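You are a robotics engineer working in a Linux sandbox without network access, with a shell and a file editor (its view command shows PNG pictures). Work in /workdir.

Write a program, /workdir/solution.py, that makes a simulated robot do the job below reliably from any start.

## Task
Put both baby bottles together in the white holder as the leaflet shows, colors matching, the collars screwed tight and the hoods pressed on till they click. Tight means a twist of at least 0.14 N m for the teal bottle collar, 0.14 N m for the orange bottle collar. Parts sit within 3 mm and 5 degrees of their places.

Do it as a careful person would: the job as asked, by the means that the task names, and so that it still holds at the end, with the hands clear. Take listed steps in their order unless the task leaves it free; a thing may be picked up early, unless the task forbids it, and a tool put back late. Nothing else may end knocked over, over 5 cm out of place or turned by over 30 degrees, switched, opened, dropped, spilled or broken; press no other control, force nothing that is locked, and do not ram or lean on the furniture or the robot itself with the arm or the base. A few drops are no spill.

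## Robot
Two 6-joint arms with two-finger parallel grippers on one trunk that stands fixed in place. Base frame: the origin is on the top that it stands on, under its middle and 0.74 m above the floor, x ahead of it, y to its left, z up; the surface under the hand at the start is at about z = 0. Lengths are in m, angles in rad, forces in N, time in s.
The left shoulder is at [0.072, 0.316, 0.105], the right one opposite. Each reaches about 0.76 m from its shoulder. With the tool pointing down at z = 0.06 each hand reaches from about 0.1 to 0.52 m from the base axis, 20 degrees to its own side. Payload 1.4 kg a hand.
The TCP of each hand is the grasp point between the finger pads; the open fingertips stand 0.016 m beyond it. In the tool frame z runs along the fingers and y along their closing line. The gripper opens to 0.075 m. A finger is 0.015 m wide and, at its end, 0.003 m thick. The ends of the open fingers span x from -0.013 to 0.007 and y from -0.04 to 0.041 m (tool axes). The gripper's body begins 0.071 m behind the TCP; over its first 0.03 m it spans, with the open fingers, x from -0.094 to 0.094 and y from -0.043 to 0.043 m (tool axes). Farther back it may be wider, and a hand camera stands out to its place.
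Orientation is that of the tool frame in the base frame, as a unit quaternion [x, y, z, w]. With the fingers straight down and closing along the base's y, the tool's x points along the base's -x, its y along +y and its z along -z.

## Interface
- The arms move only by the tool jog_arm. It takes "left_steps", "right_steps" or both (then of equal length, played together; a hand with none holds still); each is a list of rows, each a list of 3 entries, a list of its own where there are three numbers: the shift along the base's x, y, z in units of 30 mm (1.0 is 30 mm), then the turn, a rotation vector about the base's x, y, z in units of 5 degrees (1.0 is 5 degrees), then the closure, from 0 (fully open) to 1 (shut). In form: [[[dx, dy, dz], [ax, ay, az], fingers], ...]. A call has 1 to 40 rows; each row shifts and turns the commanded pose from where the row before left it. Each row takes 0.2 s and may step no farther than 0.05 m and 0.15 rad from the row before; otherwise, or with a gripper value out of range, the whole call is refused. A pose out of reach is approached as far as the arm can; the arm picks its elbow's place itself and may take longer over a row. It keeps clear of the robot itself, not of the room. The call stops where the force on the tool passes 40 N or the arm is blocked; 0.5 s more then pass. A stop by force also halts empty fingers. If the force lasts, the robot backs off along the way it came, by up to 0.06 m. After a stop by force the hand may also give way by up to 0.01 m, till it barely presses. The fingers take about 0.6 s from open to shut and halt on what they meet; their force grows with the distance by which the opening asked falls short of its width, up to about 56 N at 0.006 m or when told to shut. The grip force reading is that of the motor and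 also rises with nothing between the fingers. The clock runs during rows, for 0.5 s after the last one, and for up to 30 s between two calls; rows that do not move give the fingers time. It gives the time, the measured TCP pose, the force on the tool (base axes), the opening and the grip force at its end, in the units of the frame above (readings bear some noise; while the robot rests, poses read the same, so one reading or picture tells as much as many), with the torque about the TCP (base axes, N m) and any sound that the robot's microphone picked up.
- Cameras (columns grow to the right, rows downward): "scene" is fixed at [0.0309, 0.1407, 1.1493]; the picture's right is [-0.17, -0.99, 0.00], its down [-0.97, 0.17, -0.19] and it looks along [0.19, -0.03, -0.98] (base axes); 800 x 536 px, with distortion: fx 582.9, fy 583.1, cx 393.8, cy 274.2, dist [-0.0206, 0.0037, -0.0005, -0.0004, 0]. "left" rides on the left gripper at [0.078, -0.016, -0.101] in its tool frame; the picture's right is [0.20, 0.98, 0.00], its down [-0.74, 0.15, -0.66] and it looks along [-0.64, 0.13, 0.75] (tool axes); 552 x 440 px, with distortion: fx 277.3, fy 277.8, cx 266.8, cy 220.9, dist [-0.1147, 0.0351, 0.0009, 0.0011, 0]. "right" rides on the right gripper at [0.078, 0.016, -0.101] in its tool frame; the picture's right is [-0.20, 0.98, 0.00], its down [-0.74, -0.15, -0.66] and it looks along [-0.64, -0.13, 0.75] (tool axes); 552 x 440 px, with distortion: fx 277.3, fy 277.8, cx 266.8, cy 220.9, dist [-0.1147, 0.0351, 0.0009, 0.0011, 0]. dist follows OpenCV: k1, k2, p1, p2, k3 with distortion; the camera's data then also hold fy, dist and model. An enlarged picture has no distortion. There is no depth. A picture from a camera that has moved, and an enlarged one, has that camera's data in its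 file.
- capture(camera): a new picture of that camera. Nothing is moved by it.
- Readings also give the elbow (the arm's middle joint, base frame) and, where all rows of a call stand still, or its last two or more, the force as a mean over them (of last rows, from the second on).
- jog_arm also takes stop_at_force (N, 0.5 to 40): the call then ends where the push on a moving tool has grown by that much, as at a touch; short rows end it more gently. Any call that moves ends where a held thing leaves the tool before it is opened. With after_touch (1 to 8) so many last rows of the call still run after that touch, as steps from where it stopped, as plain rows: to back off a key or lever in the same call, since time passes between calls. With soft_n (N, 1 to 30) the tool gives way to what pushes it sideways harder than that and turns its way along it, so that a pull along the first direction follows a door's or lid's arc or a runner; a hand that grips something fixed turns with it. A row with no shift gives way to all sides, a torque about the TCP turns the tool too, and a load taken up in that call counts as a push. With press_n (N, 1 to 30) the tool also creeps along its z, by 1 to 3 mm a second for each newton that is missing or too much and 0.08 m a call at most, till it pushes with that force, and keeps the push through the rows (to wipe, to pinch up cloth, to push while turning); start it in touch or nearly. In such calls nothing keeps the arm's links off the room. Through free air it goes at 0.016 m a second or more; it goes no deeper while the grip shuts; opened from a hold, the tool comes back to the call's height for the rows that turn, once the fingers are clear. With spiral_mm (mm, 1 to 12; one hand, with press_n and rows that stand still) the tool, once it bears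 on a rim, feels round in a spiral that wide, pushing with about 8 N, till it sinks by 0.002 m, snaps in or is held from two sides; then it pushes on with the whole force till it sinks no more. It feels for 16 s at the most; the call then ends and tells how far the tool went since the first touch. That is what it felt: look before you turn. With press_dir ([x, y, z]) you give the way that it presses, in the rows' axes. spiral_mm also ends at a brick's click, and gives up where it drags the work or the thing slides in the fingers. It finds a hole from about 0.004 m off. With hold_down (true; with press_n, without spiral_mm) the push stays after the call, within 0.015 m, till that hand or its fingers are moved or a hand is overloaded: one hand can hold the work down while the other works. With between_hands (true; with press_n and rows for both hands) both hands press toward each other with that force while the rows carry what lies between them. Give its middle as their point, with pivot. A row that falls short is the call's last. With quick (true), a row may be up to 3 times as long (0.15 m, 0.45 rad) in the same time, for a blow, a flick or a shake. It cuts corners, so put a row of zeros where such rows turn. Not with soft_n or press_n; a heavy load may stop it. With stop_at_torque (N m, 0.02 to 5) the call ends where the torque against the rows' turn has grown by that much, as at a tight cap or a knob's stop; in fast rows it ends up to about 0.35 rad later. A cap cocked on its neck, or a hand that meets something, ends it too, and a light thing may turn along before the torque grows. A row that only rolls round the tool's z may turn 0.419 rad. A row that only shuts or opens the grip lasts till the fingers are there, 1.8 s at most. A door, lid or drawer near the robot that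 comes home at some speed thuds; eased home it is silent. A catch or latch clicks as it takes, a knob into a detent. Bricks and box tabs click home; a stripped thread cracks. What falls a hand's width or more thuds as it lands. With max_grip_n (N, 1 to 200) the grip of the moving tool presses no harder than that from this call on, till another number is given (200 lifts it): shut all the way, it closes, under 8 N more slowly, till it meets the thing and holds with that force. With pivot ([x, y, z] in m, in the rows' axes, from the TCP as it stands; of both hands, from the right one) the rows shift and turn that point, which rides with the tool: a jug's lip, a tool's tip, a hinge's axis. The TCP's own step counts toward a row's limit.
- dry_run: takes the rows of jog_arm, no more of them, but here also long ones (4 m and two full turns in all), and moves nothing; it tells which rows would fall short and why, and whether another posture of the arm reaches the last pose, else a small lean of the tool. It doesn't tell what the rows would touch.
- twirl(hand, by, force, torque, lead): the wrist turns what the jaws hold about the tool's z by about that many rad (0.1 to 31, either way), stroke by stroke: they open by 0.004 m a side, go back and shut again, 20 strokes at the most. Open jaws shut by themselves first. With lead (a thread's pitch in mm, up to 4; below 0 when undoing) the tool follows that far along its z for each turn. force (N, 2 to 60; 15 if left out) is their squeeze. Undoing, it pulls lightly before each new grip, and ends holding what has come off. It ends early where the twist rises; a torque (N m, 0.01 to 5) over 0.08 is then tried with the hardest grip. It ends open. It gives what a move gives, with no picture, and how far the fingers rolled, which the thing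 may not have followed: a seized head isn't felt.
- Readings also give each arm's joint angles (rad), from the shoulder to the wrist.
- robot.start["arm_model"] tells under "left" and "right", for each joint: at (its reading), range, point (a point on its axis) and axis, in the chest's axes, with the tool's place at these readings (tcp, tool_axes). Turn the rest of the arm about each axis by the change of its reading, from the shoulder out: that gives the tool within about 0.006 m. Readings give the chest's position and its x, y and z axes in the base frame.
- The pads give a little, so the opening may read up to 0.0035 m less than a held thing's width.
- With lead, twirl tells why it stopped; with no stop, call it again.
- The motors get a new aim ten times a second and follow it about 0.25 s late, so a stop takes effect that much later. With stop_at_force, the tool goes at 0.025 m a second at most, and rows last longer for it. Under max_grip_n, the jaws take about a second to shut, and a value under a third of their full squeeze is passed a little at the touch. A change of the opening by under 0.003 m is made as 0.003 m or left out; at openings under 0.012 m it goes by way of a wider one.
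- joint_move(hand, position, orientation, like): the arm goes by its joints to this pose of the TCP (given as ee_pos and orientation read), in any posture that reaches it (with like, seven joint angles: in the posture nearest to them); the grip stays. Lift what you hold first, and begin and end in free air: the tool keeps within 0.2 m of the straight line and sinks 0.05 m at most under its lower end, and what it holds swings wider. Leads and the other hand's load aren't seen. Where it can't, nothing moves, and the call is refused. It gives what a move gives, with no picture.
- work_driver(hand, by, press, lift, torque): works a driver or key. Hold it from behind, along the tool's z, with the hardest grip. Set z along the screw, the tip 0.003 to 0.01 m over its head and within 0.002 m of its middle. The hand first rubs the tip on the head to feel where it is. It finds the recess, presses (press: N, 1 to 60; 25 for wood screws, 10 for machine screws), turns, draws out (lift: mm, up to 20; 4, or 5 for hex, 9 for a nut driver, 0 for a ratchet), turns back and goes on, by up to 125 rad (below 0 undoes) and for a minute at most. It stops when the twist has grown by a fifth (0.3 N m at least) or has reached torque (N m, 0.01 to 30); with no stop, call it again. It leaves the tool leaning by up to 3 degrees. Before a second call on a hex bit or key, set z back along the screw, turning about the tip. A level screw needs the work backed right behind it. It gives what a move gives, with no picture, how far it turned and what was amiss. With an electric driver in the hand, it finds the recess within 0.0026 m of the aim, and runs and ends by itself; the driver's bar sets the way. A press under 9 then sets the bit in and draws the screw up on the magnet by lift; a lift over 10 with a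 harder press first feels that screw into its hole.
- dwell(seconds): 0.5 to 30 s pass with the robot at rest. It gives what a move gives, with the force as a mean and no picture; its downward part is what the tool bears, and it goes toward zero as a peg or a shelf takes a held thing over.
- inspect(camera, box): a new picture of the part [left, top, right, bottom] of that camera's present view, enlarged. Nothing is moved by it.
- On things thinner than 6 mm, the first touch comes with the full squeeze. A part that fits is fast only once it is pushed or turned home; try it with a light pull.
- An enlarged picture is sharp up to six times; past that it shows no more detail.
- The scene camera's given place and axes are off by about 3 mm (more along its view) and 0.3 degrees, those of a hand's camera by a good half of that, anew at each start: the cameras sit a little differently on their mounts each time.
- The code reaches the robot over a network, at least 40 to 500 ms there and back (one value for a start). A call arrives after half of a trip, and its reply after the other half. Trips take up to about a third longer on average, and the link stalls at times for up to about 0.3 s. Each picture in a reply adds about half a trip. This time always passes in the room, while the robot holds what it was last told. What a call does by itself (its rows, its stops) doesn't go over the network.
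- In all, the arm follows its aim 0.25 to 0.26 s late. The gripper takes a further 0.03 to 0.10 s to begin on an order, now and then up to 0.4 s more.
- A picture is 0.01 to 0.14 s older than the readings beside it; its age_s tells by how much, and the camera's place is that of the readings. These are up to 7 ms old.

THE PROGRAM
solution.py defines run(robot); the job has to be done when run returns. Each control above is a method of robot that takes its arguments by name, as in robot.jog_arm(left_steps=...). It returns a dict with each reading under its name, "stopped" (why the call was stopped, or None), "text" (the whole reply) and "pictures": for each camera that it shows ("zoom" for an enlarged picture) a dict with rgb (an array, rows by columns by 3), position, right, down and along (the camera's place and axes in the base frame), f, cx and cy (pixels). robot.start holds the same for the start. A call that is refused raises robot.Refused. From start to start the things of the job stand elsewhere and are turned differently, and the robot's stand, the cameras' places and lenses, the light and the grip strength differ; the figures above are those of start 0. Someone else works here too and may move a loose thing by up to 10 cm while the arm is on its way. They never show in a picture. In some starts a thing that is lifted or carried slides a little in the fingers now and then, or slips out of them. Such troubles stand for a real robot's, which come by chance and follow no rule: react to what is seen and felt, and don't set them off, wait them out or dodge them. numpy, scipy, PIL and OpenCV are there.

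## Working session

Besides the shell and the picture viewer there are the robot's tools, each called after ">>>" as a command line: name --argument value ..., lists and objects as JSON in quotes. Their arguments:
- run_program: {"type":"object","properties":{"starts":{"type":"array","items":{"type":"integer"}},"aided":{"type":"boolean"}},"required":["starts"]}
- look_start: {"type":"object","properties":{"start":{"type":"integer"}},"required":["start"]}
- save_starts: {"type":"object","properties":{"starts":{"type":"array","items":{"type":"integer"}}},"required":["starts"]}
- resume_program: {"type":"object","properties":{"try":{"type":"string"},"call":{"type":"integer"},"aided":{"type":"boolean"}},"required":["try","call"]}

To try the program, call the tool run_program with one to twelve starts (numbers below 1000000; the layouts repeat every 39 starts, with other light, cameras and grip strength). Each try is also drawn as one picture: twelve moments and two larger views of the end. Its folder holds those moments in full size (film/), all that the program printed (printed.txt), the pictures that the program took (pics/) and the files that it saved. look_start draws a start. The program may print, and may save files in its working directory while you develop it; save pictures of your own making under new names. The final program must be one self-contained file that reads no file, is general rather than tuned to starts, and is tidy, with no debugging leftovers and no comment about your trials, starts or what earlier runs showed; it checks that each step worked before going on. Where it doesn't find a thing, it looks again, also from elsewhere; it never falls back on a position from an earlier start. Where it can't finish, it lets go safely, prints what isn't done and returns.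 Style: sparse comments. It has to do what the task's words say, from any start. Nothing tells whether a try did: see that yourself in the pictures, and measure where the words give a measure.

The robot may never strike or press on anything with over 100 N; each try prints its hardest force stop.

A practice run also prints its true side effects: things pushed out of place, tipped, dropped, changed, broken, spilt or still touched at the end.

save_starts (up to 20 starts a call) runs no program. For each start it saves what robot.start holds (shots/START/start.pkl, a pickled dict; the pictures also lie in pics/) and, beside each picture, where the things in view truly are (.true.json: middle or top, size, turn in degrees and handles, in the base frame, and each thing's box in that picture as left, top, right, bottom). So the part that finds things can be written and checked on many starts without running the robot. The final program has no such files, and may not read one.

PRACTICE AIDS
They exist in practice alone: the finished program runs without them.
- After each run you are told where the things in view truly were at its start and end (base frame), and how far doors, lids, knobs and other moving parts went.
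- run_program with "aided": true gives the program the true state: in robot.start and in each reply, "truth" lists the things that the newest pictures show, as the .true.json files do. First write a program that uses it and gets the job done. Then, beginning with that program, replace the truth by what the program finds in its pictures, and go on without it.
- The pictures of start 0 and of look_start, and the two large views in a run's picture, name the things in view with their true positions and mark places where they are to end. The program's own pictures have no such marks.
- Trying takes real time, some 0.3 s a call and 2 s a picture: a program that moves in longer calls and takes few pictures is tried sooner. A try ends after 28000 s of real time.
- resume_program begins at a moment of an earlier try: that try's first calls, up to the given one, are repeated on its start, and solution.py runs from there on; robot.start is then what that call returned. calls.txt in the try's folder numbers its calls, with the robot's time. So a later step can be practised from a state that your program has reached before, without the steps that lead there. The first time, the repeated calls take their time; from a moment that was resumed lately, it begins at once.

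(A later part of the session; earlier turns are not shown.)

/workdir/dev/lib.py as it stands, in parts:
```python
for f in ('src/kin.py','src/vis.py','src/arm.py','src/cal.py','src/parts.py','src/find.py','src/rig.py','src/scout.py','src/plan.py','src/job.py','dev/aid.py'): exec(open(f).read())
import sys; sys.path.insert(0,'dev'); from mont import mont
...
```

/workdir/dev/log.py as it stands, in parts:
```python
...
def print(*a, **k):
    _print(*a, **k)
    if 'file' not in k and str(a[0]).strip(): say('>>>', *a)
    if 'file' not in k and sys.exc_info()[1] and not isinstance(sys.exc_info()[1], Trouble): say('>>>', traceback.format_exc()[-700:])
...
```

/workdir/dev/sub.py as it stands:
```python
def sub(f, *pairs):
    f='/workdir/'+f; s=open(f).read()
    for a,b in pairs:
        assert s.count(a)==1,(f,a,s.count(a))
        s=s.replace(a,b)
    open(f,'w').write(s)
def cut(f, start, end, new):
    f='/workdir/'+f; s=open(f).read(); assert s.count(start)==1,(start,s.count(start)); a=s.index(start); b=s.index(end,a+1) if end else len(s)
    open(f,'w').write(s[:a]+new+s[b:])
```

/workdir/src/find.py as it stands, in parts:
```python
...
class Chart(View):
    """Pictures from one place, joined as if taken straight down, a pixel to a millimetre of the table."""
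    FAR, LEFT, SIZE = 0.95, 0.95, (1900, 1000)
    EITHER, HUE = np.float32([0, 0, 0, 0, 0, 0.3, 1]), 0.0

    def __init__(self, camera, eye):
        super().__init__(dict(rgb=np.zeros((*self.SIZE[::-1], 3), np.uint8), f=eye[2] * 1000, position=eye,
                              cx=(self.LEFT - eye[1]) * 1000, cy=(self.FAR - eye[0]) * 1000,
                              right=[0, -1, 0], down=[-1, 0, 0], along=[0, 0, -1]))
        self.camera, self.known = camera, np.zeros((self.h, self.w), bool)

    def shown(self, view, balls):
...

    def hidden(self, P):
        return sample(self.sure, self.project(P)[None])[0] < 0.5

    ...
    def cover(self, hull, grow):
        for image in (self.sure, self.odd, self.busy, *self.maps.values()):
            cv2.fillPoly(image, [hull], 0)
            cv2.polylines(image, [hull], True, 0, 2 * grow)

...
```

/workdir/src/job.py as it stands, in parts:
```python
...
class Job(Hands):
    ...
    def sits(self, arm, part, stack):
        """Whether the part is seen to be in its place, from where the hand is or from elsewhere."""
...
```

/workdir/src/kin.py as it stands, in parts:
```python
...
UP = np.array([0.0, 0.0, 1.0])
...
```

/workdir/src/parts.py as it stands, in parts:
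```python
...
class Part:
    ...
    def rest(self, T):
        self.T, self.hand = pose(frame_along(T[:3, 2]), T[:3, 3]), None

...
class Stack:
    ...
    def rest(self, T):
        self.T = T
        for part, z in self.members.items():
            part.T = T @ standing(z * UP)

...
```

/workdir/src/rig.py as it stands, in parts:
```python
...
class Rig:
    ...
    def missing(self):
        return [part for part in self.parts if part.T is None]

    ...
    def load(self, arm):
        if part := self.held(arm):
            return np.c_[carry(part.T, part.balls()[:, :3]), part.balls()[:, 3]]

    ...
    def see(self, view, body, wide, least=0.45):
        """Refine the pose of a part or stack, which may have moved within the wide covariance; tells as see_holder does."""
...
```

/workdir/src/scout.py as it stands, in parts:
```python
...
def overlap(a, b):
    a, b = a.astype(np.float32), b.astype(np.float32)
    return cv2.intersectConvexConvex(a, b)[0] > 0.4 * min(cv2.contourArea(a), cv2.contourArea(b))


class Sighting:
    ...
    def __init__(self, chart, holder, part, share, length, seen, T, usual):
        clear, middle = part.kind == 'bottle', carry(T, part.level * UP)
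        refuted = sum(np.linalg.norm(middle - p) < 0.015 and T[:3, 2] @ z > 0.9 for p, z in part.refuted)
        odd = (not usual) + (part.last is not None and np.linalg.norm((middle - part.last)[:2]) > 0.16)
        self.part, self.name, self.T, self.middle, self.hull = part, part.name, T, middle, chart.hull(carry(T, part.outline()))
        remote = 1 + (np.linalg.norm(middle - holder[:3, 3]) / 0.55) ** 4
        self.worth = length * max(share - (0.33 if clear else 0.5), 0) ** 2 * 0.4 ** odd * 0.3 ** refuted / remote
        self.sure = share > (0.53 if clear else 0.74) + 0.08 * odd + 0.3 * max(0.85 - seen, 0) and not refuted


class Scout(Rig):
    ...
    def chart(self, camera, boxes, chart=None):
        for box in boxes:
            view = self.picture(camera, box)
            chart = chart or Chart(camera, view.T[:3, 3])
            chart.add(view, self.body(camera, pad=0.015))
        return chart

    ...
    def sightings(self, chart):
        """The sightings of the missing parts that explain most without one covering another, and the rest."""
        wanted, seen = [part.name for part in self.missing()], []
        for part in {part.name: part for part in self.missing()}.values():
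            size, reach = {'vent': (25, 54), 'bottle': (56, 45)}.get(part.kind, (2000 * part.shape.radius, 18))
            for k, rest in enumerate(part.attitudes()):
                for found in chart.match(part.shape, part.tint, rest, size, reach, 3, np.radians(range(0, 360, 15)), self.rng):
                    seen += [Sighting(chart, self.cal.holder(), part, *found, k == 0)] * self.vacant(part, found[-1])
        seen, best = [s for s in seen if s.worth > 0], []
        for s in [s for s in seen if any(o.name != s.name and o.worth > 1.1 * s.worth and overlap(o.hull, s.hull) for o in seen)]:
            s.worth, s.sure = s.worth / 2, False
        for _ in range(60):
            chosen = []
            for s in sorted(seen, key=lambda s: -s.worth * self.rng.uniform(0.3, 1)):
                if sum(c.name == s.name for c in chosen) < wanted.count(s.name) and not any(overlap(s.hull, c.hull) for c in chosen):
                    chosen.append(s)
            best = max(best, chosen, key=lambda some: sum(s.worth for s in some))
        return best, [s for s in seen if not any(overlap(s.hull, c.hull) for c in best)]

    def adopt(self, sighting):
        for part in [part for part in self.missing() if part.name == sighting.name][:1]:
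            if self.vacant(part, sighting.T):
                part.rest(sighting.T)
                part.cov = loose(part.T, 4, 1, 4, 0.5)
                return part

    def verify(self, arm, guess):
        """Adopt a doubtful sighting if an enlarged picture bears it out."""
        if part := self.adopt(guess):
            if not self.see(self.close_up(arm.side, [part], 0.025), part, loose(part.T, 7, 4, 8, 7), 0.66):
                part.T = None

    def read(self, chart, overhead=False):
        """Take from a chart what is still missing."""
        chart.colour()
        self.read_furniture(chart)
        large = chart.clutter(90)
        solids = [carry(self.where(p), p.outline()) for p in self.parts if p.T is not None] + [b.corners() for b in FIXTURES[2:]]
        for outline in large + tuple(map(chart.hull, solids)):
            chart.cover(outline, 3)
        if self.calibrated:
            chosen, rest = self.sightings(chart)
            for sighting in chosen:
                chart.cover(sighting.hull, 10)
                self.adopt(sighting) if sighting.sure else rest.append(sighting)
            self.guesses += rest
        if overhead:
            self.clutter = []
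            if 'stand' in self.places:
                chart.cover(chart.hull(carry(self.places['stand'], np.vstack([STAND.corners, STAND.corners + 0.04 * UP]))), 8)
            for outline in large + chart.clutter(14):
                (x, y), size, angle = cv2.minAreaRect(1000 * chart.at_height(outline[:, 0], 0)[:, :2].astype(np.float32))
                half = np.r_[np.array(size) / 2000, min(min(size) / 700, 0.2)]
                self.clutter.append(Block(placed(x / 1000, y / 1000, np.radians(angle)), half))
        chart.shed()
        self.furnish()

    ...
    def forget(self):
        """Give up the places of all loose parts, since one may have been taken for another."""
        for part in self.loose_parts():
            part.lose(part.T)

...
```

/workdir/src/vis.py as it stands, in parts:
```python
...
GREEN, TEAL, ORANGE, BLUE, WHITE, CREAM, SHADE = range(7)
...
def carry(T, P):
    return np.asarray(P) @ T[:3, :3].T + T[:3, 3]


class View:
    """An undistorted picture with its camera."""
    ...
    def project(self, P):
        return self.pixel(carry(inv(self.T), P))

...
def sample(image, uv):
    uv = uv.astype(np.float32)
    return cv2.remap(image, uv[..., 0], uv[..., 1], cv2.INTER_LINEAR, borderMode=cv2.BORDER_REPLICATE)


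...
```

```bash
cd /workdir && python - <<'E'
import pickle,numpy as np
D={**pickle.load(open('/tmp/sg0.pkl','rb')),**pickle.load(open('/tmp/sg1.pkl','rb'))}
w=lambda r:r['length']*max(r['share']-.5,0)**2
for n in sorted(D):
    s=''
    for place in ('short vent tube','long vent tube'):
        s+=' || '
        for name in ('short vent','tall vent'):
            R=[r for r in D[n] if r['name']==name and r['at']==place and r['vacant']]
            r=max(R,key=w) if R else None
            s+=' %s %.2f/%.2f w%2.0f'%(name[0],r['share'],r['seen'],w(r)) if r else ' '*16
    print(n,s)
print([(r['name'],round(r['share'],2),r['usual'],round(r['length'])) for r in D[112] if r['at']=='orange bottle collar'])
for n in (104,109,90,85,86,43): print(n,[(r['name'][:7],round(float(r['share']),2),r['usual'],round(r['length'])) for r in D[n] if r['at']=='short baby bottle' and r['share']>.4],[round(float(r['share']),2) for r in D[n] if r['kind']=='teat' and r['right']])
E
```

```text
39  ||  s 0.85/1.00 w12 t 0.61/1.00 w 2 ||  s 0.93/0.80 w14 t 0.98/0.85 w24
43  ||  s 0.98/1.00 w21 t 0.69/1.00 w 4 ||  s 0.96/1.00 w19 t 0.98/1.00 w29
58  ||  s 0.98/1.00 w21 t 0.69/1.00 w 4 ||  s 0.96/0.93 w19 t 0.98/0.68 w20
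78  ||  s 0.92/1.00 w18 t 0.69/1.00 w 5 ||  s 0.95/1.00 w19 t 0.98/1.00 w28
79  ||  s 0.95/1.00 w19 t 0.67/1.00 w 4 ||  s 0.94/1.00 w20 t 0.98/1.00 w31
80  ||  s 0.98/1.00 w22 t 0.69/1.00 w 4 ||  s 0.95/1.00 w18 t 0.97/1.00 w29
81  ||                                  ||  s 0.94/1.00 w21 t 0.97/1.00 w31
83  ||                                  ||  s 0.94/1.00 w19 t 0.97/0.91 w26
84  ||  s 0.97/0.80 w18 t 0.67/0.85 w 3 ||  s 0.87/1.00 w14 t 0.93/1.00 w25
85  ||  s 0.91/1.00 w17 t 0.89/0.73 w14 ||  s 0.94/1.00 w18 t 0.97/1.00 w27
86  ||  s 0.96/1.00 w21 t 0.72/1.00 w 6 ||  s 0.87/1.00 w14 t 0.85/1.00 w16
87  ||  s 0.94/0.93 w17 t 0.95/0.64 w16 ||  s 0.94/1.00 w20 t 0.98/1.00 w30
88  ||  s 0.96/1.00 w25 t 0.70/1.00 w 6 ||  s 0.89/1.00 w19 t 0.96/1.00 w33
89  ||                                  ||  s 0.61/1.00 w 1 t 0.72/1.00 w 6
90  ||  s 0.95/1.00 w20 t 0.69/1.00 w 5 ||  s 0.95/1.00 w18 t 0.98/1.00 w29
91  ||  s 0.95/1.00 w20 t 0.74/0.92 w 7 ||  s 0.95/1.00 w18 t 0.98/1.00 w29
95  ||                  t 0.30/0.74 w 0 ||  s 0.94/1.00 w18 t 0.97/1.00 w28
96  ||  s 0.96/1.00 w23 t 0.70/1.00 w 6 ||  s 0.90/1.00 w17 t 0.95/0.91 w25
97  ||  s 0.82/1.00 w 9 t 0.66/0.88 w 3 ||  s 0.81/0.76 w 7 t 0.88/0.70 w13
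98  ||  s 0.98/1.00 w22 t 0.70/1.00 w 5 ||  s 0.95/1.00 w19 t 0.98/1.00 w29
99  ||  s 0.96/1.00 w21 t 0.94/0.72 w19 ||  s 0.87/1.00 w14 t 0.91/1.00 w23
100  ||  s 0.83/1.00 w11 t 0.62/1.00 w 2 ||                                 
101  ||                                  ||  s 0.65/1.00 w 2 t 0.69/1.00 w 5
102  ||  s 0.97/1.00 w22 t 0.77/0.91 w 9 ||  s 0.94/1.00 w18 t 0.97/1.00 w29
103  ||  s 0.97/1.00 w21 t 0.88/0.76 w14 ||  s 0.87/1.00 w14 t 0.94/1.00 w26
104  ||  s 0.97/1.00 w22 t 0.75/1.00 w 9 ||  s 0.90/1.00 w15 t 0.94/1.00 w25
105  ||  s 0.97/1.00 w20 t 0.71/1.00 w 5 ||  s 0.84/1.00 w11 t 0.89/1.00 w20
106  ||  s 0.87/1.00 w15 t 0.64/1.00 w 3 ||  s 0.74/1.00 w 7 t 0.80/1.00 w13
107  ||  s 0.92/1.00 w16 t 0.83/0.75 w10 ||  s 0.95/1.00 w19 t 0.98/1.00 w28
108  ||  s 0.96/1.00 w23 t 0.69/1.00 w 5 ||  s 0.89/1.00 w16 t 0.93/0.87 w23
109  ||  s 0.97/1.00 w23 t 0.70/1.00 w 5 ||  s 0.94/1.00 w19 t 0.98/1.00 w29
110  ||  s 0.91/1.00 w17 t 0.64/1.00 w 3 ||  s 0.92/1.00 w18 t 0.55/1.00 w 0
111  ||  s 0.72/1.00 w 5 t 0.52/1.00 w 0 ||  s 0.89/1.00 w15 t 0.95/1.00 w27
112  ||  s 0.64/1.00 w 2 t 0.50/1.00 w 0 ||                                 
113  ||                                  ||  s 0.93/1.00 w18 t 0.97/1.00 w29
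114  ||  s 0.98/1.00 w21 t 0.69/1.00 w 4 ||  s 0.83/1.00 w12 t 0.84/1.00 w16
115  ||  s 0.98/1.00 w22 t 0.70/1.00 w 5 ||  s 0.80/1.00 w 9 t 0.87/1.00 w18
[('orange collar', np.float64(0.57), True, 117), ('orange collar', np.float64(0.74), False, 67), ('orange collar', np.float64(0.71), False, 62), ('orange hood', np.float64(0.73), True, 70), ('orange hood', np.float64(0.74), False, 71), ('orange hood', np.float64(0.65), False, 75)]
104 [('short b', 0.41, False, 152), ('teat', 0.86, True, 51), ('tall bo', 0.45, True, 108)] [0.94, 0.91]
109 [('short b', 0.47, True, 80), ('short b', 0.41, False, 153), ('teat', 0.83, True, 51), ('teat', 0.67, False, 59), ('tall bo', 0.51, True, 89)] [0.93]
90 [('short b', 0.53, True, 73), ('teat', 0.94, True, 42), ('tall bo', 0.45, True, 77)] [0.95, 0.91]
85 [('short b', 0.63, True, 127), ('short b', 0.44, False, 158), ('teat', 0.89, True, 52), ('tall bo', 0.48, True, 146)] [0.96, 0.95]
86 [('short b', 0.55, True, 113), ('short b', 0.4, False, 154), ('teat', 0.88, True, 51), ('teat', 0.77, False, 60)] [0.93, 0.83]
43 [('short b', 0.5, True, 104), ('short b', 0.42, False, 153), ('teat', 0.85, True, 51), ('tall bo', 0.48, True, 123), ('tall bo', 0.48, True, 123)] [0.92, 0.92]
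```

```bash
cd /workdir && python - <<'E'
exec(open('dev/sub.py').read())
sub('src/find.py',("np.float32([0, 0, 0, 0, 0, 0.3, 1]), 0.0","np.float32([0, 0, 0.1, 0, 0, 0.3, 1]), 0.0"),
("""    def hidden(self, P):""",'''    def tube_ends(self, T):
        """Whether a blue tube along the z of T is seen to end at its origin."""
        uv = self.project(carry(T, np.outer([0.04, 0.012, -0.014, -0.028], UP)))[None]
        stem, tip, *beyond = sample(cv2.dilate(self.maps[BLUE], np.ones((5, 5))), uv)[0]
        return sample(self.sure, uv)[0, 1:3].min() > 0.5 and tip >= 0.4 * stem and min(beyond) < 0.3

    def hidden(self, P):'''))
sub('src/scout.py',("""        self.sure = share > (0.53 if clear else 0.74) + 0.08 * odd + 0.3 * max(0.85 - seen, 0) and not refuted
""","""        self.whole = part.kind != 'vent' or chart.tube_ends(T)
        self.sure = share > (0.53 if clear else 0.74) + 0.08 * odd + 0.3 * max(0.85 - seen, 0) and self.whole and not refuted
"""),
("        if part := self.adopt(guess):\n            if not self.see(","        if part := guess.whole and self.adopt(guess):\n            if not self.see("),
("""            s.worth, s.sure = s.worth / 2, False
""","""            s.worth, s.sure = s.worth / 2, False
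        for s in [s for s in seen if s.part.kind == 'teat']:
            s.sure &= not any(o.part.kind == 'bottle' and o.worth > 0.5 and overlap(o.hull, s.hull) for o in seen)
"""),
("""        self.worth = length * max(share - (0.33 if clear else 0.5), 0) ** 2 * 0.4 ** odd * 0.3 ** refuted / remote
        self.whole = part.kind != 'vent' or chart.tube_ends(T)
""","""        self.whole = part.kind != 'vent' or chart.tube_ends(T)
        self.worth = length * max(share - (0.33 if clear else 0.5), 0) ** 2 * 0.4 ** odd * 0.3 ** (refuted + (not self.whole)) / remote
"""))
E
./tcall > /tmp/new.txt; cut -d' ' -f1,4- /tmp/new.txt | sed 's/ s0\.[0-9]*//' | grep ':\|!'
```

```text
39 sbo:MISS?(1049,0)?(996,90)?(1063,90)?(11,0)
43 sbo:MISS?(971,0)?(996,90)?(6,0)
58 tve:hid?(1029,0)?(4,0)
79 tve:MISS?(2,0)
80 oho:hid
81 sve:hid?(678,1) oco:hid?(406,90) tbo:hid?(475,90)
83 sve:hid?(999,0) tve:MISS?(4,0)
84 tho:hid
85 sve:MISS?(1160,1)?(948,1)?(5,1)
86 sbo:MISS?(5,0) oho:MISS?(9,0)
87 sve:MISS?(1120,1)?(2,1)
88 oho:hid?(18,67) tte!BAD(365,65) tco:MISS?(589,90)
89 sve:hid?(979,1) tbo:hid?(1090,0) tve:MISS?(7,2)
90 sbo:hid?(900,0)?(836,0)?(990,90)?(864,90)?(7,0)
91 tbo:hid tho:hid
95 sve:hid?(992,1) tte:MISS?(3,0)?(17,65) tbo:hid?(2,0) tte:MISS?(3,0)?(17,65)
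96 sbo:MISS?(457,90)?(769,90)?(2,0) oco:hid?(579,90) tbo:MISS?(460,90)?(31,0) tve:MISS?(1109,0)?(4,0)
97 tve:hid?(8,0) tte:MISS?(967,13)?(967,52)?(7,13)
98 sbo:hid?(776,90)?(756,0) tte:hid?(143,0)?(146,65) oco:hid?(477,180) tbo:hid?(681,90) tte:hid?(143,0)?(146,65)
99 sve:MISS?(2,1)
100 tve:hid?(694,0)?(974,0)
101 sve:MISS?(955,1) tve:MISS?(1,0) tte:MISS?(369,65)?(7,0)
103 tte:hid?(896,0)
104 sbo:MISS?(1247,0)?(1291,90)?(965,90) tte:MISS?(7,0)?(1087,65)?(1106,65)?(10,65)?(186,0)
106 tte:MISS
108 oho:hid tve:MISS?(4,0)
109 sbo:MISS tte!BAD(165,65) tte:MISS?(10,65)?(2,0)?(384,0)?(369,65)
110 tve:MISS?(38,0) tte:hid?(988,65)?(972,65)?(904,65)?(2,0)
111 sbo:MISS?(7,0) sve:MISS?(969,0)?(3,0)
112 sve:MISS?(930,1)?(4,1) oco:MISS?(7,0) tbo:MISS?(161,90)?(162,90)?(896,90)?(897,90)?(4,0) tve:MISS
113 sve:hid?(58,1) tco:hid?(471,90)?(401,90)
```

```bash
cd /workdir && python - <<'E'
exec(open('dev/sub.py').read())
sub('src/find.py',('''        """Whether a blue tube along the z of T is seen to end at its origin."""''','''        """Whether a blue tube along the z of T ends at its origin; None if that is hidden."""'''),
("""        return sample(self.sure, uv)[0, 1:3].min() > 0.5 and tip >= 0.4 * stem and min(beyond) < 0.3
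""","""        if sample(self.sure, uv)[0, 1:3].min() > 0.5:
            return bool(tip >= 0.4 * stem and min(beyond) < 0.3)
"""))
sub('src/scout.py',(" and self.whole and not refuted"," and not refuted"),("(refuted + (not self.whole))","(refuted + (self.whole is False))"),
("if part := guess.whole and self.adopt(guess):","if part := self.distinct(guess) and self.adopt(guess):"),
("""            for sighting in chosen:
                chart.cover(sighting.hull, 10)
                self.adopt(sighting) if sighting.sure else rest.append(sighting)""","""            for sighting in sorted(chosen, key=lambda s: not s.whole):
                chart.cover(sighting.hull, 10)
                self.adopt(sighting) if sighting.sure and self.distinct(sighting) else rest.append(sighting)"""),
("""    def adopt(self, sighting):""",'''    def distinct(self, sighting):
        """The vents differ only in length: one whose end is hidden is told by the other being known."""
        return sighting.whole or sighting.whole is None and sum(part.kind == 'vent' for part in self.missing()) == 1

    def adopt(self, sighting):'''))
E
./tcall 58 79 83 85 87 96 97 99 108 110 88 109 112 > /tmp/new.txt; cut -d' ' -f1,4- /tmp/new.txt | sed 's/ s0\.[0-9]*//' ; grep -n "109\|teat" runs/033_start109/trace.txt | head -12 | cut -c1-150
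```

```text
58
79
83 sve:hid?(999,0) tve:MISS?(4,0)
85
87
88 oho:hid?(18,67) tte!BAD(365,65) tco:MISS?(589,90)
96 sbo:MISS?(457,90)?(769,90)?(2,0) oco:hid?(579,90) tbo:MISS?(460,90)?(31,0)
97 tte:MISS?(967,13)?(967,52)?(7,13)
99
108 oho:hid
109 sbo:MISS tte!BAD(165,65) tte:MISS?(10,65)?(2,0)?(384,0)?(369,65)
110 tve:MISS?(38,0) tte:hid?(988,65)?(972,65)?(904,65)?(2,0)
112 sve:MISS?(930,1)?(4,1) oco:MISS?(7,0) tbo:MISS?(161,90)?(162,90)?(896,90)?(897,90)?(4,0) tve:MISS
3:   9   11   read chart1 4s l0.85 h0.99 s0.96 others 15 missing: ['short bottle', 'short vent', 'teat', 'orange collar', 'orange hood', 'tall bottle'
25:  64  143    + teat (252,330,19) t0 err(-154,-60,7) T115
30:  64  143    + teat (404,391,12) t115 err(-2,1,-0) T115
67: 136  300  see tall bottle v47 r True  q0.75/0.90 q0.75/0.90 (394,-173,109) t0 err(-6,2,-1) T0 in(-0.0,-0.9,3.6) -20
113: 214  426 plan teat _
115: 214  426 take L teat 0.70
116: 218  435  see teat v67 l True  q0.79/1.00 q0.76/1.00 (252,329,18) t0 err(-2,1,-1) T0
119: 228  452  see teat v69 l True  q0.76/0.92 q0.76/0.92 (253,329,70) t0 err(-1,2,-2) T0 in(1.3,0.1,8.0) -41
120: 228  452 place L teat orange-stack
121: 231  459  see teat v70 l True  q0.86/0.92 q0.85/0.92 (304,-116,143) t0 err(-4,2,-3) T1 in(1.1,0.1,8.3) -40
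123: 235  464  see teat v71 l True  q0.85/0.91 q0.86/0.91 (306,-118,131) t1 err(-4,2,-2) T1 in(0.8,0.1,8.4) -40
126: 240  473 sits L teat orange-stack
```

```bash
cd /workdir
./mk dev/log.py && OMP_NUM_THREADS=1 python dev/sim.py 11 28 | tail -3
```

```text
11 426 calls 591s cpu 13s Both bottles are together.
28 383 calls 552s cpu 13s Both bottles are together.
```

>>> run_program --starts '[111,112,114,116,117,118,119,120,121]' --aided true

```text
start 111: the program ran to its end; ended at 1530 s after 901 calls; force stops 0; side effects: none; picture: runs/037_start111/film.png
truly, at the start (base frame, m): bottle holder middle [0.281, -0.108, 0.016], turned -84.0 degrees; tall baby bottle middle [0.097, -0.017, 0.07], turned 148.0 degrees; long vent tube middle [0.315, 0.06, 0.017], turned 80.0 degrees; wide teat middle [0.339, 0.317, 0.019], turned -58.0 degrees; short baby bottle middle [0.132, 0.088, 0.045], turned 153.0 degrees; short vent tube middle [0.475, 0.295, 0.014], turned -177.0 degrees; wide teat middle [0.393, -0.197, 0.019], turned -100.0 degrees; teal bottle collar middle [0.149, -0.417, 0.01], turned 21.0 degrees; teal bottle hood middle [0.307, -0.374, 0.024], turned 9.0 degrees; orange bottle collar middle [0.196, -0.311, 0.01], turned 152.0 degrees; orange bottle hood middle [0.406, -0.091, 0.024], turned 36.0 degrees; drying stand middle [0.41, 0.135, 0.023], turned -90.0 degrees; leaflet middle [0.57, -0.038, 0.133], turned -87.0 degrees; pink button rim middle [0.315, -0.64, 0.012], turned -90.0 degrees; blue button rim middle [0.245, -0.64, 0.012], turned -90.0 degrees; orange button rim middle [0.385, -0.71, 0.012], turned -90.0 degrees
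truly, at the end (base frame, m): bottle holder middle [0.281, -0.108, 0.016], turned -85.0 degrees; tall baby bottle middle [0.275, -0.054, 0.076], turned 115.0 degrees; long vent tube middle [0.275, -0.055, 0.087], turned 139.0 degrees; wide teat middle [0.275, -0.055, 0.168], turned -83.0 degrees; short baby bottle middle [0.287, -0.158, 0.051], turned 66.0 degrees; short vent tube middle [0.286, -0.157, 0.062], turned 80.0 degrees; wide teat middle [0.187, -0.219, 0.018], turned -102.0 degrees; teal bottle collar middle [0.275, -0.054, 0.145], turned 157.0 degrees; teal bottle hood middle [0.307, -0.374, 0.024], turned 9.0 degrees; orange bottle collar middle [0.192, -0.219, 0.01], turned -19.0 degrees; orange bottle hood middle [0.406, -0.091, 0.024], turned 36.0 degrees; blue button rim middle [0.245, -0.64, 0.012], turned -90.0 degrees; pink button rim middle [0.315, -0.64, 0.012], turned -90.0 degrees; purple button rim middle [0.245, -0.71, 0.012], turned -90.0 degrees; red button rim middle [0.315, -0.71, 0.012], turned -90.0 degrees; orange button rim middle [0.385, -0.71, 0.012], turned -90.0 degrees

start 112: the program ran to its end; ended at 1142 s after 655 calls; force stops 0; side effects: none; picture: runs/037_start112/film.png
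truly, at the start (base frame, m): bottle holder middle [0.217, -0.033, 0.016], turned -116.0 degrees; tall baby bottle middle [0.319, 0.146, 0.07], turned 32.0 degrees; long vent tube middle [0.55, 0.258, 0.013], turned 134.0 degrees; wide teat middle [0.43, 0.048, 0.019], turned -13.0 degrees; short baby bottle middle [0.233, 0.204, 0.045], turned -84.0 degrees; short vent tube middle [0.331, 0.358, 0.013], turned -90.0 degrees; wide teat middle [0.082, 0.1, 0.019], turned -99.0 degrees; teal bottle collar middle [0.069, -0.107, 0.01], turned -133.0 degrees; teal bottle hood middle [0.306, -0.232, 0.024], turned 33.0 degrees; orange bottle collar middle [0.28, -0.372, 0.01], turned -30.0 degrees; orange bottle hood middle [0.404, -0.025, 0.024], turned 6.0 degrees; drying stand middle [0.41, 0.235, 0.023], turned -90.0 degrees; pink button rim middle [0.315, -0.54, 0.012], turned -90.0 degrees; blue button rim middle [0.245, -0.54, 0.012], turned -90.0 degrees; leaflet middle [0.59, -0.031, 0.133], turned -91.0 degrees; orange button rim middle [0.385, -0.61, 0.012], turned -90.0 degrees
truly, at the end (base frame, m): bottle holder middle [0.217, -0.033, 0.016], turned -116.0 degrees; tall baby bottle middle [0.238, 0.013, 0.076], turned -103.0 degrees; long vent tube middle [0.238, 0.014, 0.087], turned -82.0 degrees; short baby bottle middle [0.194, -0.081, 0.051], turned -30.0 degrees; short vent tube middle [0.194, -0.081, 0.062], turned -126.0 degrees; teal bottle collar middle [0.238, 0.013, 0.145], turned 56.0 degrees; teal bottle hood middle [0.238, 0.013, 0.17], turned 24.0 degrees; orange bottle collar middle [0.194, -0.081, 0.095], turned 133.0 degrees; orange bottle hood middle [0.194, -0.081, 0.12], turned -49.0 degrees; blue button rim middle [0.245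, -0.54, 0.012], turned -90.0 degrees; purple button rim middle [0.245, -0.61, 0.012], turned -90.0 degrees; red button rim middle [0.315, -0.61, 0.012], turned -90.0 degrees; orange button rim middle [0.385, -0.61, 0.012], turned -90.0 degrees; yellow button rim middle [0.245, -0.68, 0.012], turned -90.0 degrees; teal button rim middle [0.315, -0.68, 0.012], turned -90.0 degrees; green button rim middle [0.385, -0.68, 0.012], turned -90.0 degrees

start 114: the program ran to its end; ended at 1187 s after 706 calls; force stops 0; side effects: none; picture: runs/037_start114/film.png
truly, at the start (base frame, m): bottle holder middle [0.332, -0.096, 0.016], turned 16.0 degrees; tall baby bottle middle [0.208, 0.207, 0.07], turned -3.0 degrees; long vent tube middle [0.263, 0.335, 0.013], turned 164.0 degrees; wide teat middle [0.128, -0.075, 0.019], turned 101.0 degrees; short baby bottle middle [0.298, 0.069, 0.045], turned 63.0 degrees; short vent tube middle [0.159, 0.086, 0.013], turned -110.0 degrees; wide teat middle [0.409, 0.067, 0.025], turned -89.0 degrees; teal bottle collar middle [0.189, -0.253, 0.01], turned -82.0 degrees; teal bottle hood middle [0.338, -0.444, 0.024], turned 48.0 degrees; orange bottle collar middle [0.343, -0.278, 0.01], turned -125.0 degrees; orange bottle hood middle [0.439, -0.348, 0.024], turned -52.0 degrees; drying stand middle [0.412, 0.131, 0.023], turned -89.0 degrees; leaflet middle [0.585, -0.072, 0.133], turned -89.0 degrees; pink button rim middle [0.315, -0.64, 0.012], turned -90.0 degrees; blue button rim middle [0.245, -0.64, 0.012], turned -90.0 degrees; orange button rim middle [0.385, -0.71, 0.012], turned -90.0 degrees
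truly, at the end (base frame, m): bottle holder middle [0.333, -0.096, 0.016], turned 16.0 degrees; tall baby bottle middle [0.282, -0.112, 0.076], turned -14.0 degrees; long vent tube middle [0.282, -0.112, 0.087], turned 83.0 degrees; short baby bottle middle [0.383, -0.081, 0.051], turned -6.0 degrees; short vent tube middle [0.384, -0.081, 0.062], turned -50.0 degrees; teal bottle collar middle [0.282, -0.112, 0.145], turned -49.0 degrees; teal bottle hood middle [0.282, -0.112, 0.17], turned 176.0 degrees; orange bottle collar middle [0.383, -0.081, 0.095], turned 148.0 degrees; orange bottle hood middle [0.383, -0.081, 0.12], turned -21.0 degrees; blue button rim middle [0.245, -0.64, 0.012], turned -90.0 degrees; pink button rim middle [0.315, -0.64, 0.012], turned -90.0 degrees; purple button rim middle [0.245, -0.71, 0.012], turned -90.0 degrees; red button rim middle [0.315, -0.71, 0.012], turned -90.0 degrees; orange button rim middle [0.385, -0.71, 0.012], turned -90.0 degrees

start 116: the program ran to its end; ended at 1141 s after 712 calls; force stops 0; side effects: none; picture: runs/037_start116/film.png
truly, at the start (base frame, m): bottle holder middle [0.285, 0.016, 0.016], turned -89.0 degrees; tall baby bottle middle [0.312, 0.46, 0.07], turned 114.0 degrees; long vent tube middle [0.301, 0.261, 0.013], turned -117.0 degrees; wide teat middle [0.412, 0.025, 0.019], turned 153.0 degrees; short baby bottle middle [0.12, -0.017, 0.045], turned 83.0 degrees; short vent tube middle [0.581, 0.263, 0.013], turned -85.0 degrees; wide teat middle [0.06, 0.157, 0.019], turned 174.0 degrees; teal bottle collar middle [0.269, -0.326, 0.01], turned 18.0 degrees; teal bottle hood middle [0.395, -0.067, 0.024], turned 67.0 degrees; orange bottle collar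 middle [0.123, 0.066, 0.01], turned -178.0 degrees; orange bottle hood middle [0.225, -0.183, 0.024], turned 157.0 degrees; drying stand middle [0.41, 0.235, 0.023], turned -90.0 degrees; pink button rim middle [0.315, -0.54, 0.012], turned -90.0 degrees; blue button rim middle [0.245, -0.54, 0.012], turned -90.0 degrees; leaflet middle [0.576, -0.03, 0.133], turned -88.0 degrees; orange button rim middle [0.385, -0.61, 0.012], turned -90.0 degrees
truly, at the end (base frame, m): bottle holder middle [0.284, 0.016, 0.016], turned -89.0 degrees; tall baby bottle middle [0.282, 0.069, 0.076], turned 118.0 degrees; long vent tube middle [0.282, 0.069, 0.087], turned 131.0 degrees; wide teat middle [0.286, -0.034, 0.118], turned 122.0 degrees; short baby bottle middle [0.286, -0.035, 0.051], turned -117.0 degrees; short vent tube middle [0.286, -0.034, 0.062], turned 10.0 degrees; wide teat middle [0.353, 0.275, 0.019], turned -165.0 degrees; teal bottle collar middle [0.282, 0.069, 0.145], turned 95.0 degrees; teal bottle hood middle [0.282, 0.069, 0.17], turned 6.0 degrees; orange bottle collar middle [0.286, -0.035, 0.095], turned -146.0 degrees; orange bottle hood middle [0.286, -0.035, 0.12], turned -172.0 degrees; blue button rim middle [0.245, -0.54, 0.012], turned -90.0 degrees; pink button rim middle [0.315, -0.54, 0.012], turned -90.0 degrees; purple button rim middle [0.245, -0.61, 0.012], turned -90.0 degrees; orange button rim middle [0.385, -0.61, 0.012], turned -90.0 degrees; teal button rim middle [0.315, -0.68, 0.012], turned -90.0 degrees

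start 117: the program ran to its end; ended at 1136 s after 689 calls; force stops 0; side effects: none; picture: runs/037_start117/film.png
truly, at the start (base frame, m): bottle holder middle [0.385, 0.137, 0.016], turned -107.0 degrees; tall baby bottle middle [0.329, 0.425, 0.07], turned -85.0 degrees; long vent tube middle [0.214, 0.253, 0.013], turned -54.0 degrees; wide teat middle [0.504, 0.487, 0.019], turned 59.0 degrees; short baby bottle middle [0.224, 0.384, 0.045], turned 131.0 degrees; short vent tube middle [0.462, 0.589, 0.017], turned 135.0 degrees; wide teat middle [0.141, 0.14, 0.019], turned -16.0 degrees; teal bottle collar middle [0.219, 0.049, 0.01], turned 161.0 degrees; teal bottle hood middle [0.256, -0.176, 0.024], turned -146.0 degrees; orange bottle collar middle [0.241, -0.085, 0.01], turned -75.0 degrees; orange bottle hood middle [0.434, -0.045, 0.024], turned 85.0 degrees; pink button rim middle [0.315, -0.34, 0.012], turned -90.0 degrees; orange button rim middle [0.385, -0.41, 0.012], turned -90.0 degrees; red button rim middle [0.315, -0.41, 0.012], turned -90.0 degrees; blue button rim middle [0.245, -0.34, 0.012], turned -90.0 degrees; green button rim middle [0.385, -0.48, 0.012], turned -90.0 degrees
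truly, at the end (base frame, m): bottle holder middle [0.385, 0.137, 0.016], turned -107.0 degrees; tall baby bottle middle [0.401, 0.188, 0.076], turned 130.0 degrees; long vent tube middle [0.401, 0.187, 0.087], turned -29.0 degrees; short baby bottle middle [0.37, 0.086, 0.051], turned -7.0 degrees; teal bottle collar middle [0.401, 0.188, 0.145], turned 176.0 degrees; teal bottle hood middle [0.401, 0.188, 0.17], turned -45.0 degrees; orange bottle collar middle [0.37, 0.086, 0.095], turned -92.0 degrees; orange bottle hood middle [0.37, 0.086, 0.12], turned 25.0 degrees; yellow button rim middle [0.245, -0.48, 0.012], turned -90.0 degrees; purple button rim middle [0.245, -0.41, 0.012], turned -90.0 degrees; teal button rim middle [0.315, -0.48, 0.012], turned -90.0 degrees; red button rim middle [0.315, -0.41, 0.012], turned -90.0 degrees; blue button rim middle [0.245, -0.34, 0.012], turned -90.0 degrees; pink button rim middle [0.315, -0.34, 0.012], turned -90.0 degrees; green button rim middle [0.385, -0.48, 0.012], turned -90.0 degrees; orange button rim middle [0.385, -0.41, 0.012], turned -90.0 degrees

start 118: the program ran to its end; ended at 998 s after 658 calls; force stops 0; side effects: none; picture: runs/037_start118/film.png
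truly, at the start (base frame, m): bottle holder middle [0.199, -0.144, 0.016], turned -103.0 degrees; tall baby bottle middle [0.227, 0.041, 0.07], turned 128.0 degrees; long vent tube middle [0.354, -0.06, 0.013], turned 106.0 degrees; wide teat middle [0.386, 0.183, 0.025], turned 120.0 degrees; short baby bottle middle [0.297, 0.201, 0.045], turned -23.0 degrees; short vent tube middle [0.209, 0.163, 0.013], turned -25.0 degrees; wide teat middle [0.141, 0.125, 0.019], turned 95.0 degrees; teal bottle collar middle [0.294, -0.494, 0.01], turned -135.0 degrees; teal bottle hood middle [0.184, -0.371, 0.024], turned 152.0 degrees; orange bottle collar middle [0.381, -0.261, 0.01], turned -153.0 degrees; orange bottle hood middle [0.28, -0.377, 0.024], turned -157.0 degrees; drying stand middle [0.415, 0.171, 0.023], turned -95.0 degrees; leaflet middle [0.596, -0.065, 0.133], turned -89.0 degrees; pink button rim middle [0.315, -0.64, 0.012], turned -90.0 degrees; blue button rim middle [0.245, -0.64, 0.012], turned -90.0 degrees; orange button rim middle [0.385, -0.71, 0.012], turned -90.0 degrees
truly, at the end (base frame, m): bottle holder middle [0.2, -0.143, 0.016], turned -103.0 degrees; tall baby bottle middle [0.213, -0.092, 0.076], turned -57.0 degrees; long vent tube middle [0.212, -0.093, 0.087], turned -154.0 degrees; short baby bottle middle [0.188, -0.192, 0.051], turned 177.0 degrees; short vent tube middle [0.188, -0.192, 0.062], turned 6.0 degrees; teal bottle collar middle [0.213, -0.092, 0.145], turned 79.0 degrees; teal bottle hood middle [0.213, -0.092, 0.17], turned 173.0 degrees; orange bottle collar middle [0.188, -0.192, 0.095], turned 98.0 degrees; orange bottle hood middle [0.188, -0.192, 0.12], turned -178.0 degrees; blue button rim middle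 [0.245, -0.64, 0.012], turned -90.0 degrees; pink button rim middle [0.315, -0.64, 0.012], turned -90.0 degrees; purple button rim middle [0.245, -0.71, 0.012], turned -90.0 degrees; red button rim middle [0.315, -0.71, 0.012], turned -90.0 degrees

start 119: the program ran to its end; ended at 975 s after 568 calls; force stops 0; side effects: none; picture: runs/037_start119/film.png
truly, at the start (base frame, m): bottle holder middle [0.247, -0.168, 0.016], turned 1.0 degrees; tall baby bottle middle [0.108, 0.093, 0.07], turned 174.0 degrees; long vent tube middle [0.33, 0.301, 0.013], turned -40.0 degrees; wide teat middle [0.41, 0.179, 0.025], turned -176.0 degrees; short baby bottle middle [0.308, -0.006, 0.045], turned 77.0 degrees; short vent tube middle [0.33, 0.123, 0.013], turned -84.0 degrees; wide teat middle [0.415, -0.216, 0.019], turned -143.0 degrees; teal bottle collar middle [0.393, -0.052, 0.01], turned 173.0 degrees; teal bottle hood middle [0.22, -0.045, 0.024], turned 56.0 degrees; orange bottle collar middle [0.316, -0.305, 0.01], turned 79.0 degrees; orange bottle hood middle [0.268, -0.454, 0.024], turned 9.0 degrees; drying stand middle [0.434, 0.16, 0.023], turned -99.0 degrees; leaflet middle [0.604, -0.1, 0.133], turned -90.0 degrees; pink button rim middle [0.315, -0.64, 0.012], turned -90.0 degrees; blue button rim middle [0.245, -0.64, 0.012], turned -90.0 degrees
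truly, at the end (base frame, m): bottle holder middle [0.246, -0.169, 0.016], turned 0.0 degrees; tall baby bottle middle [0.193, -0.169, 0.076], turned -121.0 degrees; long vent tube middle [0.192, -0.168, 0.087], turned 91.0 degrees; short baby bottle middle [0.299, -0.169, 0.051], turned 15.0 degrees; teal bottle collar middle [0.193, -0.169, 0.145], turned -36.0 degrees; teal bottle hood middle [0.193, -0.169, 0.17], turned 109.0 degrees; orange bottle collar middle [0.299, -0.169, 0.095], turned 16.0 degrees; orange bottle hood middle [0.299, -0.169, 0.12], turned 39.0 degrees; blue button rim middle [0.245, -0.64, 0.012], turned -90.0 degrees; pink button rim middle [0.315, -0.64, 0.012], turned -90.0 degrees; purple button rim middle [0.245, -0.71, 0.012], turned -90.0 degrees; red button rim middle [0.315, -0.71, 0.012], turned -90.0 degrees; orange button rim middle [0.385, -0.71, 0.012], turned -90.0 degrees

start 120: the program ran to its end; ended at 1040 s after 619 calls; force stops 0; side effects: none; picture: runs/037_start120/film.png
truly, at the start (base frame, m): bottle holder middle [0.22, -0.226, 0.016], turned -76.0 degrees; tall baby bottle middle [0.308, -0.009, 0.07], turned 55.0 degrees; long vent tube middle [0.536, 0.099, 0.013], turned 78.0 degrees; wide teat middle [0.436, 0.22, 0.019], turned -113.0 degrees; short baby bottle middle [0.208, 0.116, 0.045], turned 113.0 degrees; short vent tube middle [0.039, -0.116, 0.013], turned 15.0 degrees; wide teat middle [0.443, -0.214, 0.019], turned -96.0 degrees; teal bottle collar middle [0.33, -0.561, 0.01], turned -84.0 degrees; teal bottle hood middle [0.409, -0.394, 0.024], turned -11.0 degrees; orange bottle collar middle [0.165, -0.456, 0.01], turned -5.0 degrees; orange bottle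 hood middle [0.278, -0.438, 0.024], turned -173.0 degrees; leaflet middle [0.598, -0.2, 0.133], turned -90.0 degrees; drying stand middle [0.41, 0.035, 0.023], turned -90.0 degrees
truly, at the end (base frame, m): bottle holder middle [0.219, -0.226, 0.016], turned -76.0 degrees; tall baby bottle middle [0.205, -0.176, 0.076], turned 147.0 degrees; long vent tube middle [0.205, -0.176, 0.087], turned 97.0 degrees; short baby bottle middle [0.23, -0.276, 0.051], turned -109.0 degrees; short vent tube middle [0.23, -0.276, 0.062], turned 27.0 degrees; teal bottle collar middle [0.205, -0.176, 0.145], turned 159.0 degrees; teal bottle hood middle [0.205, -0.176, 0.17], turned 89.0 degrees; orange bottle collar middle [0.23, -0.276, 0.095], turned -28.0 degrees; orange bottle hood middle [0.23, -0.276, 0.12], turned -175.0 degrees; blue button rim middle [0.245, -0.74, 0.012], turned -90.0 degrees; pink button rim middle [0.315, -0.74, 0.012], turned -90.0 degrees

start 121: the program ran to its end; ended at 965 s after 582 calls; force stops 0; side effects: none; picture: runs/037_start121/film.png
truly, at the start (base frame, m): bottle holder middle [0.183, -0.102, 0.016], turned -8.0 degrees; tall baby bottle middle [0.364, 0.331, 0.07], turned 124.0 degrees; long vent tube middle [0.379, -0.069, 0.013], turned 63.0 degrees; wide teat middle [0.285, 0.054, 0.019], turned -6.0 degrees; short baby bottle middle [0.165, 0.089, 0.045], turned 66.0 degrees; short vent tube middle [0.207, 0.236, 0.013], turned -40.0 degrees; wide teat middle [0.252, 0.131, 0.019], turned 94.0 degrees; teal bottle collar middle [0.341, -0.266, 0.01], turned 100.0 degrees; teal bottle hood middle [0.428, -0.231, 0.024], turned -33.0 degrees; orange bottle collar middle [0.117, -0.466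, 0.01], turned -91.0 degrees; orange bottle hood middle [0.501, -0.417, 0.024], turned 67.0 degrees; drying stand middle [0.41, 0.135, 0.023], turned -90.0 degrees; leaflet middle [0.593, -0.074, 0.133], turned -89.0 degrees; pink button rim middle [0.315, -0.64, 0.012], turned -90.0 degrees; blue button rim middle [0.245, -0.64, 0.012], turned -90.0 degrees; orange button rim middle [0.385, -0.71, 0.012], turned -90.0 degrees
truly, at the end (base frame, m): bottle holder middle [0.183, -0.102, 0.016], turned -8.0 degrees; tall baby bottle middle [0.131, -0.096, 0.076], turned 154.0 degrees; long vent tube middle [0.13, -0.095, 0.087], turned 91.0 degrees; short baby bottle middle [0.234, -0.11, 0.051], turned -122.0 degrees; short vent tube middle [0.234, -0.111, 0.062], turned -164.0 degrees; teal bottle collar middle [0.131, -0.096, 0.145], turned -91.0 degrees; teal bottle hood middle [0.131, -0.096, 0.17], turned 14.0 degrees; orange bottle collar middle [0.234, -0.11, 0.095], turned -114.0 degrees; orange bottle hood middle [0.234, -0.11, 0.12], turned 115.0 degrees; blue button rim middle [0.245, -0.64, 0.012], turned -90.0 degrees; pink button rim middle [0.315, -0.64, 0.012], turned -90.0 degrees; purple button rim middle [0.245, -0.71, 0.012], turned -90.0 degrees; red button rim middle [0.315, -0.71, 0.012], turned -90.0 degrees; orange button rim middle [0.385, -0.71, 0.012], turned -90.0 degrees
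```

```bash
cd /workdir && ./sm 037 200 | head -80
```

```text
== 111:  351 530 the orange collar does not sit right; 390 580 the orange collar does not show in the fingers; 407 607 the orange collar is not where it was; 533 821 no way to get the orange collar to its place; 598 942 no way to get the orange collar to its place; 703 1159 no way to get the orange collar to its place; 741 1220 no way to get the orange collar to its place; 787 1296 no way to get the orange collar to its place; 898 1522 no way to get the orange collar to its place; 901 1530 Not done: the orange collar is not on the orange side; the orange hood is not on the orange side; the teal hood is not on the teal side; 901 1530 end 319 MB;
== 112:  169 324 the tall vent does not show in the fingers; 271 485 the teat is not where it was; 655 1142 Both bottles are together.; 655 1142 end 318 MB;
== 114:  218 410 the tall bottle does not go down; 523 876 the fingers do not get round the teal collar; 706 1186 Both bottles are together.; 706 1186 end 316 MB;
== 116:  61 138 the arm does not get there; 319 502 the fingers do not get round the teat; 496 794 the teal collar does not sit right; 529 852 the fingers do not get round the teal collar; 712 1141 Both bottles are together.; 712 1141 end 318 MB;
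== 117:  205 340 the short vent is not where it was; 689 1136 Both bottles are together.; 689 1136 end 318 MB;
== 118:  86 197 the short bottle is not where it was; 556 868 the orange hood does not sit right; 658 998 Both bottles are together.; 658 998 end 307 MB;
== 119:  568 975 Both bottles are together.; 568 975 end 308 MB;
== 120:  619 1040 Both bottles are together.; 619 1040 end 316 MB;
== 121:  582 964 Both bottles are together.; 582 964 end 316 MB;
```

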